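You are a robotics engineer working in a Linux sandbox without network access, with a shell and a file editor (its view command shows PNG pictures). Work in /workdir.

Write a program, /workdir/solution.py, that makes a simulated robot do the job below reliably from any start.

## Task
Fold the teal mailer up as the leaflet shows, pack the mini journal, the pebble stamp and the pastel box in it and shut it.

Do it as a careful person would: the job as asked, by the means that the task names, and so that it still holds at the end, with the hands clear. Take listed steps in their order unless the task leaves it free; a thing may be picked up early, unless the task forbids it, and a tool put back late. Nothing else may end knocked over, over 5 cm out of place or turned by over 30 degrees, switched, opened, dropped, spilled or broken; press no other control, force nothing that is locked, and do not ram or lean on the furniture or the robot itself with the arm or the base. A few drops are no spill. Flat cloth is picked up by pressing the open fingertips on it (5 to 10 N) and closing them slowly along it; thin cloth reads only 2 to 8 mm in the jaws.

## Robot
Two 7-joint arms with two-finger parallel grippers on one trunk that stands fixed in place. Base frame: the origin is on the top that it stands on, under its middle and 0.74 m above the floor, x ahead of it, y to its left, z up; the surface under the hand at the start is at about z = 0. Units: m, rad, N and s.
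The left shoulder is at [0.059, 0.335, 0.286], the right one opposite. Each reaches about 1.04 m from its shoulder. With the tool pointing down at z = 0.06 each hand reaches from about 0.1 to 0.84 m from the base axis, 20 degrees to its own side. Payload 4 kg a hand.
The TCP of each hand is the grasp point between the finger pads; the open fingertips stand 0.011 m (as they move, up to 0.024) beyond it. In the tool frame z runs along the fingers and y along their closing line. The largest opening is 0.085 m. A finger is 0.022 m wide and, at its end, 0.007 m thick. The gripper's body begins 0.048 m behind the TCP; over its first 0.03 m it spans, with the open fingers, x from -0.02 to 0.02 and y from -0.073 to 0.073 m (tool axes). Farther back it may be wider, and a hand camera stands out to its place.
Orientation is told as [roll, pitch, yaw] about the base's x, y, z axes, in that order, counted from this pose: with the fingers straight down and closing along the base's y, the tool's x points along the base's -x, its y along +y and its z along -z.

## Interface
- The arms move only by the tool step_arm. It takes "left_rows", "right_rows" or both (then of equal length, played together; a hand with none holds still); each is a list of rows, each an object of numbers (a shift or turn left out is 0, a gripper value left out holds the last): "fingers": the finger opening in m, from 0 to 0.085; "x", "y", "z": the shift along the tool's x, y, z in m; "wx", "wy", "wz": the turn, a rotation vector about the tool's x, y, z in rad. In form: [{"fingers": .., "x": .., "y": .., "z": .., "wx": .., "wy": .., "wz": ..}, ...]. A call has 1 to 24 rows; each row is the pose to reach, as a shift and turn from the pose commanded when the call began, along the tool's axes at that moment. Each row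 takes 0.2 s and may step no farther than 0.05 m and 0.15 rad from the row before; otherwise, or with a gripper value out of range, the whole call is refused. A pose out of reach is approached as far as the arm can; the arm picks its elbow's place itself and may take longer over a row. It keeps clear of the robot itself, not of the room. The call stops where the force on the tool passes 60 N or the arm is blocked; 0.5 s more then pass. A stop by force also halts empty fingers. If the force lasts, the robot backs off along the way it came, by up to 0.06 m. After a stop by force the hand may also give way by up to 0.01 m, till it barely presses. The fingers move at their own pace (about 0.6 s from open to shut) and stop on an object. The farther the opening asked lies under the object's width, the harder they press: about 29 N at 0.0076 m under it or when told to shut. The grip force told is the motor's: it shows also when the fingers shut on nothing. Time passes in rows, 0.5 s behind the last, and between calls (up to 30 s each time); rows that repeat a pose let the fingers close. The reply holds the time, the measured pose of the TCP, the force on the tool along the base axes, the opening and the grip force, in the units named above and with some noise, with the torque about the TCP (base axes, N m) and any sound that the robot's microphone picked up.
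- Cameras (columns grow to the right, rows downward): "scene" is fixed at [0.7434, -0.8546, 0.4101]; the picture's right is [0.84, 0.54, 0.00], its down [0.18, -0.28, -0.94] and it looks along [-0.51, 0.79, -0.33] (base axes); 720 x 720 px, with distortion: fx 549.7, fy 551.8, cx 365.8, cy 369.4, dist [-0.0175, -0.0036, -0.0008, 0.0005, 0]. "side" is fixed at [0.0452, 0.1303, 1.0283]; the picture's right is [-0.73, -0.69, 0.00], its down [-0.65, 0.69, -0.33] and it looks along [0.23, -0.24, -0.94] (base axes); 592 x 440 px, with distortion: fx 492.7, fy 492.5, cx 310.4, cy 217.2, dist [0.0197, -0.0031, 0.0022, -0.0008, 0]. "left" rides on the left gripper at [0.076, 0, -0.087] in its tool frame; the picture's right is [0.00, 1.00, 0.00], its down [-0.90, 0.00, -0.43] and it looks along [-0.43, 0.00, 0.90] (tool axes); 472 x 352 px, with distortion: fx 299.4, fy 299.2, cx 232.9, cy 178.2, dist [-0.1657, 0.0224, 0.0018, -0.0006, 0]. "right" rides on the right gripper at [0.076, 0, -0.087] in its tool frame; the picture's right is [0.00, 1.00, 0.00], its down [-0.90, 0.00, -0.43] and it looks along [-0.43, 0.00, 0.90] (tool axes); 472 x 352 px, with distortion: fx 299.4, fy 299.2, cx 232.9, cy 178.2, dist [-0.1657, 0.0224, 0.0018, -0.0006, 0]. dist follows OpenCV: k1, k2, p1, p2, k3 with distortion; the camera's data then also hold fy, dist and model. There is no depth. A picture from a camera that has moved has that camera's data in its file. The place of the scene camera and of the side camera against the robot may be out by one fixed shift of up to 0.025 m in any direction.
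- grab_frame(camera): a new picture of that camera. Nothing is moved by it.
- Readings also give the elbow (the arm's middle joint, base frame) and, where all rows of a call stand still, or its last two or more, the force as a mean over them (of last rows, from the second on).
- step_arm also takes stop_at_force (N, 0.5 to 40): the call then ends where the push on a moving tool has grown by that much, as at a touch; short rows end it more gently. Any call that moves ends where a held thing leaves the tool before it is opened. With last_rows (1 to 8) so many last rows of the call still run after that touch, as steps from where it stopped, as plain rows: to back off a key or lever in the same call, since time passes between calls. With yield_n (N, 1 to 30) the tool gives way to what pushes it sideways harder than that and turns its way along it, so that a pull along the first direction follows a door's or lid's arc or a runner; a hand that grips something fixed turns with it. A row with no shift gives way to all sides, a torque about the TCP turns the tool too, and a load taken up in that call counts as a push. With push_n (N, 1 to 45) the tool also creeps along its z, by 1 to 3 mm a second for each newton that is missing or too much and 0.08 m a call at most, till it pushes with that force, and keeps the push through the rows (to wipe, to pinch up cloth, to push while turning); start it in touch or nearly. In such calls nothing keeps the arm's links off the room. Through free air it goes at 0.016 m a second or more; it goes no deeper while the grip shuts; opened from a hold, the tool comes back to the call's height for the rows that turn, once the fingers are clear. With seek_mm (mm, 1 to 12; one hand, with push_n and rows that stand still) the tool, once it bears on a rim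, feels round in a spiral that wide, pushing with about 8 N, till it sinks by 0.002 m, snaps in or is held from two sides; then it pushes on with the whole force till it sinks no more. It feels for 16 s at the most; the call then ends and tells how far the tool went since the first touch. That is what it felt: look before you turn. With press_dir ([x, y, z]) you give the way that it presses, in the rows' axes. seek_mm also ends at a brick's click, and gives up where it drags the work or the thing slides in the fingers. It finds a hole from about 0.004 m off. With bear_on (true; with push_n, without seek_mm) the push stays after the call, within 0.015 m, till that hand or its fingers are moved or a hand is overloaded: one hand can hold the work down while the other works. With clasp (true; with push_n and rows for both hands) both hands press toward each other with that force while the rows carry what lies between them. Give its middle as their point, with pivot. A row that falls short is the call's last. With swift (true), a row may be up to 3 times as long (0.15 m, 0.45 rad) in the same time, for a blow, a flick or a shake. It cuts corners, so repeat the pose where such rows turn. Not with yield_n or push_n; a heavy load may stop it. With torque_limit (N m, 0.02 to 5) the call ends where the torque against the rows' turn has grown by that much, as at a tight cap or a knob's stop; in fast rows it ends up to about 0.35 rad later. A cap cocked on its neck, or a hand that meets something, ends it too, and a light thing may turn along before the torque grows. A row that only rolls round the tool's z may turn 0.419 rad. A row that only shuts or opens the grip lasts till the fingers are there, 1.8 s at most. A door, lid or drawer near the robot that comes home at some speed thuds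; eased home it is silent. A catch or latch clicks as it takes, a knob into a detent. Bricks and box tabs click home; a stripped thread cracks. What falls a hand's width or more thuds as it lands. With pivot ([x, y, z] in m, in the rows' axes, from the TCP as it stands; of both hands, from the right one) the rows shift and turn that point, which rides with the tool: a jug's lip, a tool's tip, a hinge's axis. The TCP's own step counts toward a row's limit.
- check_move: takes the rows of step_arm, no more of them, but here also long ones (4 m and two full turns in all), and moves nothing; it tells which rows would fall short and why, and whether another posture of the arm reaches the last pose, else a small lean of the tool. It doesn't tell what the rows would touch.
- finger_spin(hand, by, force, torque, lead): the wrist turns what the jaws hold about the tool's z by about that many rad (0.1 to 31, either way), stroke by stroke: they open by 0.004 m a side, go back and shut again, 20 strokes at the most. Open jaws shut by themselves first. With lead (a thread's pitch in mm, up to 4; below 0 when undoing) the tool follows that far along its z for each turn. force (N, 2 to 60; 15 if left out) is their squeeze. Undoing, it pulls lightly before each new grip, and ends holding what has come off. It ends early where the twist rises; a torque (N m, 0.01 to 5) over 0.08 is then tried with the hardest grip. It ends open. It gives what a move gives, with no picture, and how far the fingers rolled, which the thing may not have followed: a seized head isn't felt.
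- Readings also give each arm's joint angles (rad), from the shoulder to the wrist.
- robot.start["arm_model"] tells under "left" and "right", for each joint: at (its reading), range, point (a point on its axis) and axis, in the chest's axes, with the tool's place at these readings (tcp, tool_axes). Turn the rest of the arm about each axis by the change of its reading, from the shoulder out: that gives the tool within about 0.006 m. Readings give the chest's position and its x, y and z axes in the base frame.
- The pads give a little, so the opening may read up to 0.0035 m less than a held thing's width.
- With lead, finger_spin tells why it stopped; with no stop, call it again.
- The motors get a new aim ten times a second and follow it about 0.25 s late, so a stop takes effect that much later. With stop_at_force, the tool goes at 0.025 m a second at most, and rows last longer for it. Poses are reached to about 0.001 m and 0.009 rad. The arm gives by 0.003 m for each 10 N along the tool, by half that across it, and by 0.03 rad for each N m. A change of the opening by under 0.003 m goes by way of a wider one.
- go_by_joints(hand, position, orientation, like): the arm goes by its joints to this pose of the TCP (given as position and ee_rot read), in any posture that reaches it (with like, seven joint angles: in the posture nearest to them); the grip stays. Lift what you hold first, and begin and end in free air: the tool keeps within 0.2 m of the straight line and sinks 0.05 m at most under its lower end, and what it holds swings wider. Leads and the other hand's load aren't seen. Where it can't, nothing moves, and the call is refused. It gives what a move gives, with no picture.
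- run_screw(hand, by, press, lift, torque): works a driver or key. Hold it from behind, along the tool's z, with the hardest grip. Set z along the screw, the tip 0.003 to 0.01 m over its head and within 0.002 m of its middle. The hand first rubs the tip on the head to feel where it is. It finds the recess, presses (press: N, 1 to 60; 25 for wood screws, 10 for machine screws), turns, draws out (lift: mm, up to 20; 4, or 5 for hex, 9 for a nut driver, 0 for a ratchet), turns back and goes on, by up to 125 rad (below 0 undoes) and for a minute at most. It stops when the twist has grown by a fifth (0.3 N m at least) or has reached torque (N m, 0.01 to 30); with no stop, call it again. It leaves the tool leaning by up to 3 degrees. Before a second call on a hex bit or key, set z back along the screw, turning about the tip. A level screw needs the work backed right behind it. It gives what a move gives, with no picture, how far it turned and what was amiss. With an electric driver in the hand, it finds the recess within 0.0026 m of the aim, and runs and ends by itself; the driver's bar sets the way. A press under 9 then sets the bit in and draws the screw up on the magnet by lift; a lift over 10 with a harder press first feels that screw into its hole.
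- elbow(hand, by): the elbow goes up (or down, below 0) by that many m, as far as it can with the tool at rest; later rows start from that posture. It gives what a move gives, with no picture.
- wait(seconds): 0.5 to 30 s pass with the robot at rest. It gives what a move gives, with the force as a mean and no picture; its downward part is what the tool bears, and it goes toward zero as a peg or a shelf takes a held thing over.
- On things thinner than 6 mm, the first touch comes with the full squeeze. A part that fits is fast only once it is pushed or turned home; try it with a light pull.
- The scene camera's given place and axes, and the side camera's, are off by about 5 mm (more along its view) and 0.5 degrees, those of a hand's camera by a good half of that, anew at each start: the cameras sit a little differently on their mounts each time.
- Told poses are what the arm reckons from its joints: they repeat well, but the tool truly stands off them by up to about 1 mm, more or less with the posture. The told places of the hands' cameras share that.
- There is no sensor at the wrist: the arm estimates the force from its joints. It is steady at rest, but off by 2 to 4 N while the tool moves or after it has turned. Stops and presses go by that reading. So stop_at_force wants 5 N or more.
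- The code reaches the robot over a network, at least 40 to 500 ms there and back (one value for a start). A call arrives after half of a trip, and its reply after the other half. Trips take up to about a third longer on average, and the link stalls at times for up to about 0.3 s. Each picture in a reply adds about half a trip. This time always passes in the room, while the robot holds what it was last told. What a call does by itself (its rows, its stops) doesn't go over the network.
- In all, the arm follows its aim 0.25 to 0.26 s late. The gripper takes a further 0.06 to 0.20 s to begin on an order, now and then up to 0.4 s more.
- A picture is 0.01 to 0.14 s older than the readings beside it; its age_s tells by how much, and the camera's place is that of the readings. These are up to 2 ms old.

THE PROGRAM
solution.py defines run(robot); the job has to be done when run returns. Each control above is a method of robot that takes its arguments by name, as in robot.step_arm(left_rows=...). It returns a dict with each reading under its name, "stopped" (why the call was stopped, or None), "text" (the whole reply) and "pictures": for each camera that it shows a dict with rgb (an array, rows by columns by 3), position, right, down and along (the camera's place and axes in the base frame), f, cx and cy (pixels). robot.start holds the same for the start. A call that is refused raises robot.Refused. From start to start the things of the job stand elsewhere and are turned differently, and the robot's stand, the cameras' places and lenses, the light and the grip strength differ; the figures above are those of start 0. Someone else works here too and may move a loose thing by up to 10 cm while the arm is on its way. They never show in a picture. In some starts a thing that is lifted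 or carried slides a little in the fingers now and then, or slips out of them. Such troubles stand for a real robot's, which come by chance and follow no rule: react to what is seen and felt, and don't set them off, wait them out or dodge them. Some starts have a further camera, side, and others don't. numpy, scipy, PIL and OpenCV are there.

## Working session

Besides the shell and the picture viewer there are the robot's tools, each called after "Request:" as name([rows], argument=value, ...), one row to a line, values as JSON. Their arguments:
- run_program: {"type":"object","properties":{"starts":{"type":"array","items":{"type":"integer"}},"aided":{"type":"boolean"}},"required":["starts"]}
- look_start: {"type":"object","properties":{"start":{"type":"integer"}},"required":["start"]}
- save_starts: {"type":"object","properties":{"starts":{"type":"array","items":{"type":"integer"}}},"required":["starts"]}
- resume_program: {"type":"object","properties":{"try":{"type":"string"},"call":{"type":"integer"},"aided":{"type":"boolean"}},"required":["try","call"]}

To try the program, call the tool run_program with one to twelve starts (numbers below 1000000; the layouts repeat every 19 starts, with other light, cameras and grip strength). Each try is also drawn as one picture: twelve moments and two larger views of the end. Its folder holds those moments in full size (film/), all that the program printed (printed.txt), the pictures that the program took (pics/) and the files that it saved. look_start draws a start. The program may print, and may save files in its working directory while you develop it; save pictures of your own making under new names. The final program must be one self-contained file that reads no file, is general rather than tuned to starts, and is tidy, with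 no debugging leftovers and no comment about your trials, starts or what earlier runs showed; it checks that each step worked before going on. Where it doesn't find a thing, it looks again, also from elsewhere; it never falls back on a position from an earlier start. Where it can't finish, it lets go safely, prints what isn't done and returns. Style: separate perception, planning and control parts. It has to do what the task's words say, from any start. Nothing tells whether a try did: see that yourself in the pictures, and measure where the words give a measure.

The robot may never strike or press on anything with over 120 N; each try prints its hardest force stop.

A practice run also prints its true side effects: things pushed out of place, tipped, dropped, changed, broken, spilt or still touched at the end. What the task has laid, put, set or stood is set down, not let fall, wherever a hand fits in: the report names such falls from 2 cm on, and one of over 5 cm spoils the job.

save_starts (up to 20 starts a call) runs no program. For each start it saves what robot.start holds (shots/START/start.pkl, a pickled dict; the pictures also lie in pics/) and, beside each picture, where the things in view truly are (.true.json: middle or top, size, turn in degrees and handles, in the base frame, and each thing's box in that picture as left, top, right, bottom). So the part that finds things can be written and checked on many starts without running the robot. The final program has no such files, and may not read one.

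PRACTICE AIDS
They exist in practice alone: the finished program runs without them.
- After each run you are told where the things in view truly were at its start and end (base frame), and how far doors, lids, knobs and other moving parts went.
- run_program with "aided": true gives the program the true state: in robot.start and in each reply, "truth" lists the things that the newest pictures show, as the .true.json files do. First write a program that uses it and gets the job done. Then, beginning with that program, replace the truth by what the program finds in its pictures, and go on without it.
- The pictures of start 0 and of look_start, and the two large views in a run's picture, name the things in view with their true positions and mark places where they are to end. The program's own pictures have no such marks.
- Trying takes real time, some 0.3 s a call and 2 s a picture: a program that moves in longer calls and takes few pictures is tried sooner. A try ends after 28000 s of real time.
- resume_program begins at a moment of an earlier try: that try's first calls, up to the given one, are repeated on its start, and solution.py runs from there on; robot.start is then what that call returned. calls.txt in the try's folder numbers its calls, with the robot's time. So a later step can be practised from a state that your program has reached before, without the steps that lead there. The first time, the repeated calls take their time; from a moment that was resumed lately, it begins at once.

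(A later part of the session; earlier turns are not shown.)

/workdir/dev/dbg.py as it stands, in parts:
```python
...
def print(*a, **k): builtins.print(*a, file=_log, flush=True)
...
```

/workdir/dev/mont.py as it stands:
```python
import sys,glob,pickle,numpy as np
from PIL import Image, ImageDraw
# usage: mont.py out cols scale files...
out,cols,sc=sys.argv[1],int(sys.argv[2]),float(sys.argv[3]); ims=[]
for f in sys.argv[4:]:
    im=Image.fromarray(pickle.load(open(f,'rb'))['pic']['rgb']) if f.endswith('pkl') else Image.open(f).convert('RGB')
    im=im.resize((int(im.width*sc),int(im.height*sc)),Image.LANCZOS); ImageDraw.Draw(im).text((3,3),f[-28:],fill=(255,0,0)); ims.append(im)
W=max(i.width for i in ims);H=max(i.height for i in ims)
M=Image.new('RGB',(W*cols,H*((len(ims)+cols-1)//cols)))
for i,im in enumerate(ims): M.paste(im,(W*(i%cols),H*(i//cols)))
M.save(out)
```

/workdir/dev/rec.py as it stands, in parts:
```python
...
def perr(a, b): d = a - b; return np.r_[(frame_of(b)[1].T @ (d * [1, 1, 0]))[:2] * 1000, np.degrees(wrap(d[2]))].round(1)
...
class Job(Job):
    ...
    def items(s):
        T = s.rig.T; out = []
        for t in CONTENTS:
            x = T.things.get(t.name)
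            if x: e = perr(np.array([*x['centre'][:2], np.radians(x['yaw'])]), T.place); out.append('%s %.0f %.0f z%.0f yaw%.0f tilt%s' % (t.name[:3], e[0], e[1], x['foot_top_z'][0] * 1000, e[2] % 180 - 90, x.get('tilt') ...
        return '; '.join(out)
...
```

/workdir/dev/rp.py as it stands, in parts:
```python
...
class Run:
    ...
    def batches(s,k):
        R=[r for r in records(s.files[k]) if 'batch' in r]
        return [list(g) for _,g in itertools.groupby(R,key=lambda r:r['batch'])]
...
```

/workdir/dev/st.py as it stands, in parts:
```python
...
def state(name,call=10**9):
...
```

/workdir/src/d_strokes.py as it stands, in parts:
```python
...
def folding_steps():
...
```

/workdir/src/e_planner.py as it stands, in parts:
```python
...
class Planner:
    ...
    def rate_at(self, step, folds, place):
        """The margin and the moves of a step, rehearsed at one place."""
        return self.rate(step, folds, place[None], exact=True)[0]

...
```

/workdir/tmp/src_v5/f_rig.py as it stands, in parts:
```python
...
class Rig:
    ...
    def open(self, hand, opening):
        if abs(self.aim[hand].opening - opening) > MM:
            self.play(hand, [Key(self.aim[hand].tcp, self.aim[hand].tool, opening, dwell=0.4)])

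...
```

```bash
cd /workdir && ls runs/046_start1312/film | tr '\n' ' '; python3 - <<'E'
exec(open('/workdir/dev/st.py').read())
P,r=state('046_start1312'); print(r['call'],r['belief'][0],r['q'])
m,h,w=P.rate_at(folding_steps()[1],{'front wall':52},r['belief'][0]); print(m,h.hand,h.joints,h.keys[-1].tcp,h.keys[-1].tool[:,2],w.hand,w.joints,w.keys[0].tcp,w.keys[0].tool[:,2]); print(P.arms['left'].low,P.arms['left'].high)
R=Run('046_start1430')
for k in range(len(R.files)):
    B=R.batches(k)
    if B and B[0][0]['tag'].startswith(('shut','clear')): print(k,B[0][0]['tag'],[(b[0]['call'],round(b[-1]['folds']['lid']),round(b[-1]['folds']['tuck flap'])) for b in B])
E
```

```text
00_0s.png 01_67s.png 02_124s.png 03_208s.png 04_312s.png 05_420s.png 06_518s.png 07_671s.png 08_825s.png 09_1014s.png 10_1246s.png 11_1492s.png 208 [ 0.134 -0.135 -0.07 ] {'left': array([ 1.602,  0.716, -0.037,  1.497,  0.234,  1.124,  0.672]), 'right': array([ 0.269,  0.691, -1.004,  2.049,  0.73 ,  1.103, -1.773])}
0.009901007144210975 right [ 0.557  0.687 -1.049  2.296  0.25   0.846 -1.084] [-0.138 -0.043  0.001] [-0.354 -0.354 -0.866] left [ 1.647  1.039 -0.721  1.213  0.496  1.323  0.874] [-0.303 -0.03   0.065] [ 0.     0.259 -0.966]
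[-3.054 -2.199 -3.054  0.035 -3.054 -2.042 -3.054] [3.054 2.199 3.054 2.531 3.054 2.042 3.054]
27 clear mini journal [(893, -34, 59), (900, -34, 59), (901, -34, 59), (903, -34, 59), (910, -34, 59), (911, -34, 59), (916, -34, 59), (923, -34, 59), (932, -34, 59), (938, -34, 59), (939, -34, 59)]
28 clear pastel box [(941, -34, 59), (945, -34, 59), (946, -34, 59), (950, -34, 59), (957, -34, 59), (966, -34, 59), (972, -34, 59), (973, -34, 59)]
29 shut the lid [(978, -34, 59), (984, -34, 59), (993, 53, 48), (1003, 54, 49), (1009, 54, 49), (1010, 54, 49)]
30 shut the lid [(1016, 54, 49), (1023, 53, 49), (1032, 54, 48), (1042, 54, 48), (1048, 54, 48), (1049, 54, 48)]
31 shut the lid [(1055, 54, 48), (1062, 54, 48), (1071, 54, 48), (1081, 54, 49), (1087, 54, 49), (1088, 54, 49)]
32 shut the lid [(1094, 54, 49), (1101, 54, 49), (1110, 54, 48), (1120, 54, 48), (1126, 54, 48), (1127, 54, 48)]
33 shut the lid [(1133, 54, 48), (1140, 54, 48), (1149, 54, 48), (1159, 54, 48), (1165, 54, 48), (1166, 54, 48)]
```

```bash
cd /workdir; ls runs/046_start1430/pics | grep png | grep -E "^(98[3-9]|99[0-9]|100[0-9]|101[0-2])_" | tr '\n' ' '; python3 dev/mont.py tmp/a.png 3 0.55 runs/046_start1312/film/06_518s.png runs/046_start1312/film/07_671s.png runs/046_start1312/film/11_1492s.png; python3 - <<'E'
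exec(open('/workdir/dev/rp.py').read())
R=Run('046_start1430')
ims=[]
for b in R.batches(29):
    for r in b:
        print(r['call'],r['camera'],end='; ')
        cv2.imwrite('/workdir/tmp/s_%d_%s.png'%(r['call'],r['camera']),cv2.imdecode(r['jpg'],1)[...,::-1])
print()
b=R.batches(29); print({k:round(v,1) for k,v in b[1][-1]['folds'].items()}); print({k:round(v,1) for k,v in b[2][-1]['folds'].items()})
print(perr(b[2][0]['belief'][0],b[1][-1]['place']) if 'perr' in globals() else '')
E
```

```text
1000_scene.png 1001_side.png 1005_scene.png 1006_side.png 1007_left.png 1008_right.png 1011_scene.png 1012_side.png 984_scene.png 985_side.png 986_left.png 987_right.png 993_scene.png 994_side.png 995_left.png 996_right.png 999_left.png 978 scene; 979 side; 980 left; 981 right; 984 scene; 985 side; 986 left; 987 right; 993 scene; 994 side; 995 left; 996 right; 1003 right; 1009 left; 1010 scene; 1011 side; 
{'front wall': 90.5, 'left front ear': 89.5, 'right front ear': 89.5, 'left outer wall': 89.6, 'left wall top': 93.2, 'right outer wall': 89.6, 'left inner wall': 86.2, 'right wall top': 92.2, 'back wall': 86.7, 'right inner wall': 87.1, 'right back ear': 89.5, 'lid': -34.1, 'left back ear': 89.5, 'right lid wing': 91.5, 'left lid wing': 89.8, 'tuck flap': 58.7}
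{'front wall': 91.2, 'left front ear': 89.5, 'right front ear': 89.5, 'left outer wall': 89.6, 'left wall top': 93.1, 'right outer wall': 89.6, 'left inner wall': 86.3, 'right wall top': 92.2, 'back wall': 91.2, 'right inner wall': 87.1, 'right back ear': 89.5, 'lid': 53.4, 'left back ear': 89.5, 'right lid wing': 91.5, 'left lid wing': 89.8, 'tuck flap': 47.7}
[ 1.3  0.2 -0.2]
```

View /workdir/tmp/a.png

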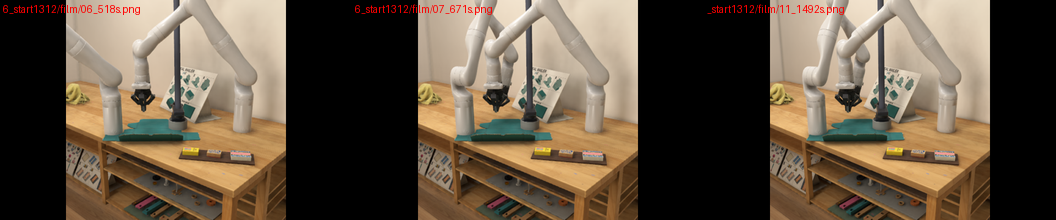

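```bash
cd /workdir; wc -l src/*.py; ls tmp/s_*; python3 dev/mont.py tmp/a.png 2 1.0 tmp/s_993_scene.png tmp/s_994_side.png tmp/s_995_left.png tmp/s_996_right.png
```

```text
   113 src/a_head.py
   216 src/b_models.py
    96 src/c_1views.py
   152 src/c_2mailer.py
   100 src/c_3things.py
    97 src/c_4room.py
   469 src/d_strokes.py
   382 src/e_planner.py
   149 src/f_rig.py
   125 src/g_hands.py
   162 src/h_eyes.py
   249 src/i_job.py
  2310 total
tmp/s_1003_right.png
tmp/s_1009_left.png
tmp/s_1010_scene.png
tmp/s_1011_side.png
tmp/s_978_scene.png
tmp/s_979_side.png
tmp/s_980_left.png
tmp/s_981_right.png
tmp/s_984_scene.png
tmp/s_985_side.png
tmp/s_986_left.png
tmp/s_987_right.png
tmp/s_993_scene.png
tmp/s_994_side.png
tmp/s_995_left.png
tmp/s_996_right.png
```

```bash
cd /workdir; cat src/i_job.py
```

```text
# ======================================================================
# Control: the job
# ======================================================================

ATTEMPTS = 5
MOVED = 0.02


class Job:
    def __init__(self, robot):
        self.rig, self.world = Rig(robot), World()
        self.planner = Planner(self.rig.arms, None)
        self.hands = Hands(self.rig, self.planner, self.world)
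        self.eyes = Eyes(self.rig, self.planner, self.hands, self.world)
        self.last_seen, self.packed, self.begun = {}, {}, None

    def persist(self, action, *arguments):
        for attempt in range(ATTEMPTS):
            try:
                return action(*arguments)
            except Setback as setback:
                print(f"Attempt {attempt + 1} failed: {setback}")
                self.hands.back_off()
        raise GiveUp("too many failed attempts")

    def rate(self, step):
        """The margin and the moves of a step where the mailer lies."""
        return self.planner.rate_at(step, self.world.expected, self.world.mailer.place)

    def placed(self, keys):
        return [k.placed(self.world.mailer.place) for k in keys]

    def moved_from(self, place):
        return norm((self.world.mailer.place - place) * [1, 1, 0.15]) > MOVED

    def check_unmoved(self, planned):
        if self.moved_from(planned):
            raise Setback("the mailer isn't where it was")

    def approach(self, *moves):
        """Bring hands to the beginnings of their moves and measure the mailer once more from there."""
        planned, goals = self.world.mailer.place, {move.hand: move.joints for move in moves}
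        self.hands.bring(goals)
        if not self.eyes.refit(self.eyes.look(), {}):
            self.eyes.track()
            self.check_unmoved(planned)
            self.hands.bring(goals)
        self.check_unmoved(planned)

    def slide_along(self, track):
        """Slide the mailer along places as far as one grip goes. Gives those that are left."""
        move, count, balls = self.planner.slide(self.world.expected, np.vstack([self.world.mailer.place, track]))
        self.hands.park(other(move.hand), balls)
        self.approach(move)
        self.rig.play(move.hand, self.placed(move.keys))
        for places in np.split(track[:count], range(6, count, 6)):
            self.rig.play(move.hand, [replace(move.keys[-1], dwell=0).placed(at) for at in places])
            self.world.mailer.place = places[-1]
            if norm(self.rig.give(move.hand)) > 0.01:
                count = len(track)
                break
        self.rig.play(move.hand, self.placed(drop_handle(move.keys)))
        self.eyes.track()
        return track[count:]

    def slide_for(self, steps, suits=lambda place: True):
        """Slide the mailer to a place that suits, where the coming steps can be made."""
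        folds, place = self.world.expected, self.world.mailer.place
        things = [at for thing, at in self.last_seen.items() if thing not in self.packed]
        if self.world.room.board is not None and len(self.packed) < len(CONTENTS):
            things += list(to_world(self.world.room.board, np.outer([-0.1, 0, 0.1], Y)))
        track = self.planner.track_for(steps, folds, place, np.reshape(things, (-1, 3)), suits)
        while len(track):
            track = self.slide_along(track)

    def stroke(self, steps):
        """Make the stroke of the first of the steps."""
        step = steps[0]
        margin, holder, worker = self.rate(step)
        for wanted in (WORKABLE, WORKABLE / 2, 0):
            if margin < wanted and handles(self.world.expected):
                self.slide_for(steps)
                margin, holder, worker = self.rate(step)
        if margin < -0.004:
            raise Setback(f"no room to {step.name}")
        if holder:
            self.approach(holder, worker)
            held_at = self.world.mailer.place
            self.hands.hold(holder)
            if step.in_line:
                self.hands.brace(self.placed(worker.keys)[1].tcp)
            self.eyes.refit(self.eyes.look(), {})
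            self.check_unmoved(held_at)
        else:
            self.hands.park(other(worker.hand), self.planner.rehearse(replace(worker, keys=self.placed(worker.keys)))[1])
            self.approach(worker)
        self.begun = step
        self.hands.work(worker.hand, self.placed(worker.keys))
        self.hands.let_go()
        self.begun = None

    def fold(self, steps):
        """Make the first of the steps and check it. A stroke that broke off may have done its work."""
        step = steps[0]
        if not (self.begun is step and self.eyes.shows_fold(step)):
            self.stroke(steps)
            if not self.eyes.shows_fold(step):
                raise Setback(f"couldn't {step.name}")
        self.world.expected |= step.leaves

    def fold_up(self):
        steps = folding_steps()
        if self.rate(steps[0])[0] < min(WORKABLE, self.rate(steps[1])[0]):
            steps[:2] = steps[1::-1]
        for number, step in enumerate(steps):
            self.rig.heard = ""
            for _ in range(3):
                self.persist(self.fold, steps[number:])
                if step.sound in self.rig.heard:
                    break

    def plan_packing(self, thing, y, grips, mailer_at):
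        """The first of the grips from which the thing can be carried into the mailer, with the keys for that."""
        card = replace(self.world.mailer, place=mailer_at).points()
        goal = np.append(to_world(mailer_at, np.array([[ENTRY_X, y, 0]]) * MM)[0, :2], mailer_at[2])
        for hand, tilt, place, joints in grips:
            step, elbow_room = packing_step(thing, y, hand, tilt), norm((card - place)[:, :2]).min()
            if elbow_room > 0.75 * HAND_ROOM and self.planner.rate_at(step, self.world.expected, mailer_at)[0] > 0:
                carry = self.planner.carry(hand, thing, tilt, place, goal, card)
                keys = (carry or []) + [k.placed(mailer_at) for k in step.strokes[0]]
                margin, balls = self.planner.rehearse(Move(hand, keys, joints))
                if carry and margin > 0:
                    return (hand, tilt, place, joints), carry, balls
        return None

    def take(self, thing, place, y):
        """Grip a thing. Gives the hand's tilt and the keys that carry the thing over the mailer."""
        grips = self.planner.grips(thing, place)
        plan_at = functools.partial(self.plan_packing, thing, y, grips)
        plan = plan_at(self.world.mailer.place)
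        if grips and not plan:
            self.slide_for([packing_step(thing, y, *grips[0][:2]), shutting_step()], plan_at)
            plan = plan_at(self.world.mailer.place)
        if not plan:
            raise Setback(f"no way to bring the {thing.name} into the mailer")
        (hand, tilt, planned, joints), _, balls = plan
        self.hands.park(other(hand), balls)
        self.hands.bring({hand: joints})
        self.rig.open(hand, WIDE_OPEN * MM)

        self.eyes.refit(self.eyes.look(), {})
        place = find_thing(thing, self.eyes.look(hand), planned, 0.03, self.eyes.level_at)
        if place is None:
            raise Setback(f"the {thing.name} isn't where it was")
        place[2] = planned[2] + wrap(2 * (place[2] - planned[2]) + np.pi) / 2
        plan = self.plan_packing(thing, y, [(hand, tilt, place, joints)], self.world.mailer.place)
        if not plan:
            raise Setback(f"no way to bring the {thing.name} into the mailer")
        self.hands.work(hand, [k.placed(place) for k in pick_up(thing, tilt, self.eyes.level_at(place) / MM)])
        self.rig.loaded = hand
        return tilt, plan[1]

    def lower(self, thing, tilt, y):
        """Lower a thing that is held over the mailer. Tells whether it got down inside."""
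        hand, planned = self.rig.loaded, self.world.mailer.place
        for _ in range(2):
            self.eyes.refit(self.eyes.look(), {})
            if self.moved_from(planned):
                break
            keys = self.placed(put_in(thing, tilt, (PACKING_X - self.eyes.slip_in_hand(thing, tilt), y)))
            self.rig.play(hand, keys)
            if self.rig.pose(hand)[0][2] < gripping(thing, tilt, WALL / 2).tcp[2]:
                return True
            self.rig.play(hand, keys[1::-1])
        return False

    def fetch(self, thing, place, y):
        """Bring a thing into the mailer, minding that it stays in the hand; if it doesn't go in, take it back."""
        tilt, carry = self.take(thing, place, y)
        hand = self.rig.loaded
        try:
            for part in (carry[:1], carry[1:], []):
                if abs(self.rig.opening(hand) / MM - thing.width) > 6:
                    raise Setback(f"the {thing.name} isn't in the hand")
                self.rig.play(hand, part)
            if not self.lower(thing, tilt, y):
                self.rig.play(hand, carry[::-1])
                raise Setback(f"the {thing.name} doesn't go into the mailer")
        finally:
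            self.last_seen[thing] = self.rig.pose(hand)[0]
        self.hands.release()

    def check_inside(self, thing):
        self.eyes.track()
        place = self.world.mailer.relative(self.eyes.find(thing, [self.world.mailer.place] * 2, 0.12))
        if not lies_inside(place):
            raise Setback(f"the {thing.name} isn't in the mailer")
        self.packed[thing] = place

    def pack(self, thing, side):
        """Put a thing into the mailer, push it to its side if it has one, and check both."""
        room, middle = self.world.room, self.world.mailer.middle()
        centres = [at for at in (self.last_seen.get(thing), room.board) if at is not None]
        centres += [middle + 0.3 * room.axes @ heading(bearing) for bearing in (90, 180, 270)]
        if thing not in self.packed:
            place = self.last_seen[thing] = self.eyes.find(thing, centres, 0.27)
            if not lies_inside(self.world.mailer.relative(place)):
                self.fetch(thing, place, set_down_y(self.packed, side))
        self.check_inside(thing)
        for held in (False, True, True):
            if side and not lies_aside(thing, self.packed[thing], side):
                try:
                    self.stroke([pushing_step(thing, self.packed[thing], side, held)])
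                except Setback as setback:
                    print(f"The push failed: {setback}")
                    self.hands.back_off()
                self.check_inside(thing)

    def clear_wings(self, thing):
        """See to it that a packed thing isn't in the way of the lid's wings."""
        self.check_inside(thing)
        for allowed in (5.5, 7):
            if overhang(thing, self.packed[thing]) > allowed:
                self.stroke([drawing_step(thing, self.packed[thing])])
                self.check_inside(thing)

    def pack_all(self):
        for thing, side in zip(CONTENTS, (1, -1, 0)):
            self.persist(self.pack, thing, side)
        for thing in CONTENTS[:2]:
            self.persist(self.clear_wings, thing)

    def shut(self):
        self.persist(self.fold, [shutting_step()])


def run(robot):
    job = Job(robot)
    parts = [("find the mailer", job.eyes.survey), ("fold it up", job.fold_up), ("pack it", job.pack_all),
             ("shut it", job.shut)]
    try:
        while parts:
            parts[0][1]()
            del parts[0]
        print("The mailer is folded, packed and shut.")
    except (GiveUp, Setback, robot.Refused) as trouble:
        print(f"Stopped ({trouble}). Not done: {', '.join(name for name, _ in parts)}.")
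    if job.world.room:
        job.hands.withdraw()
```

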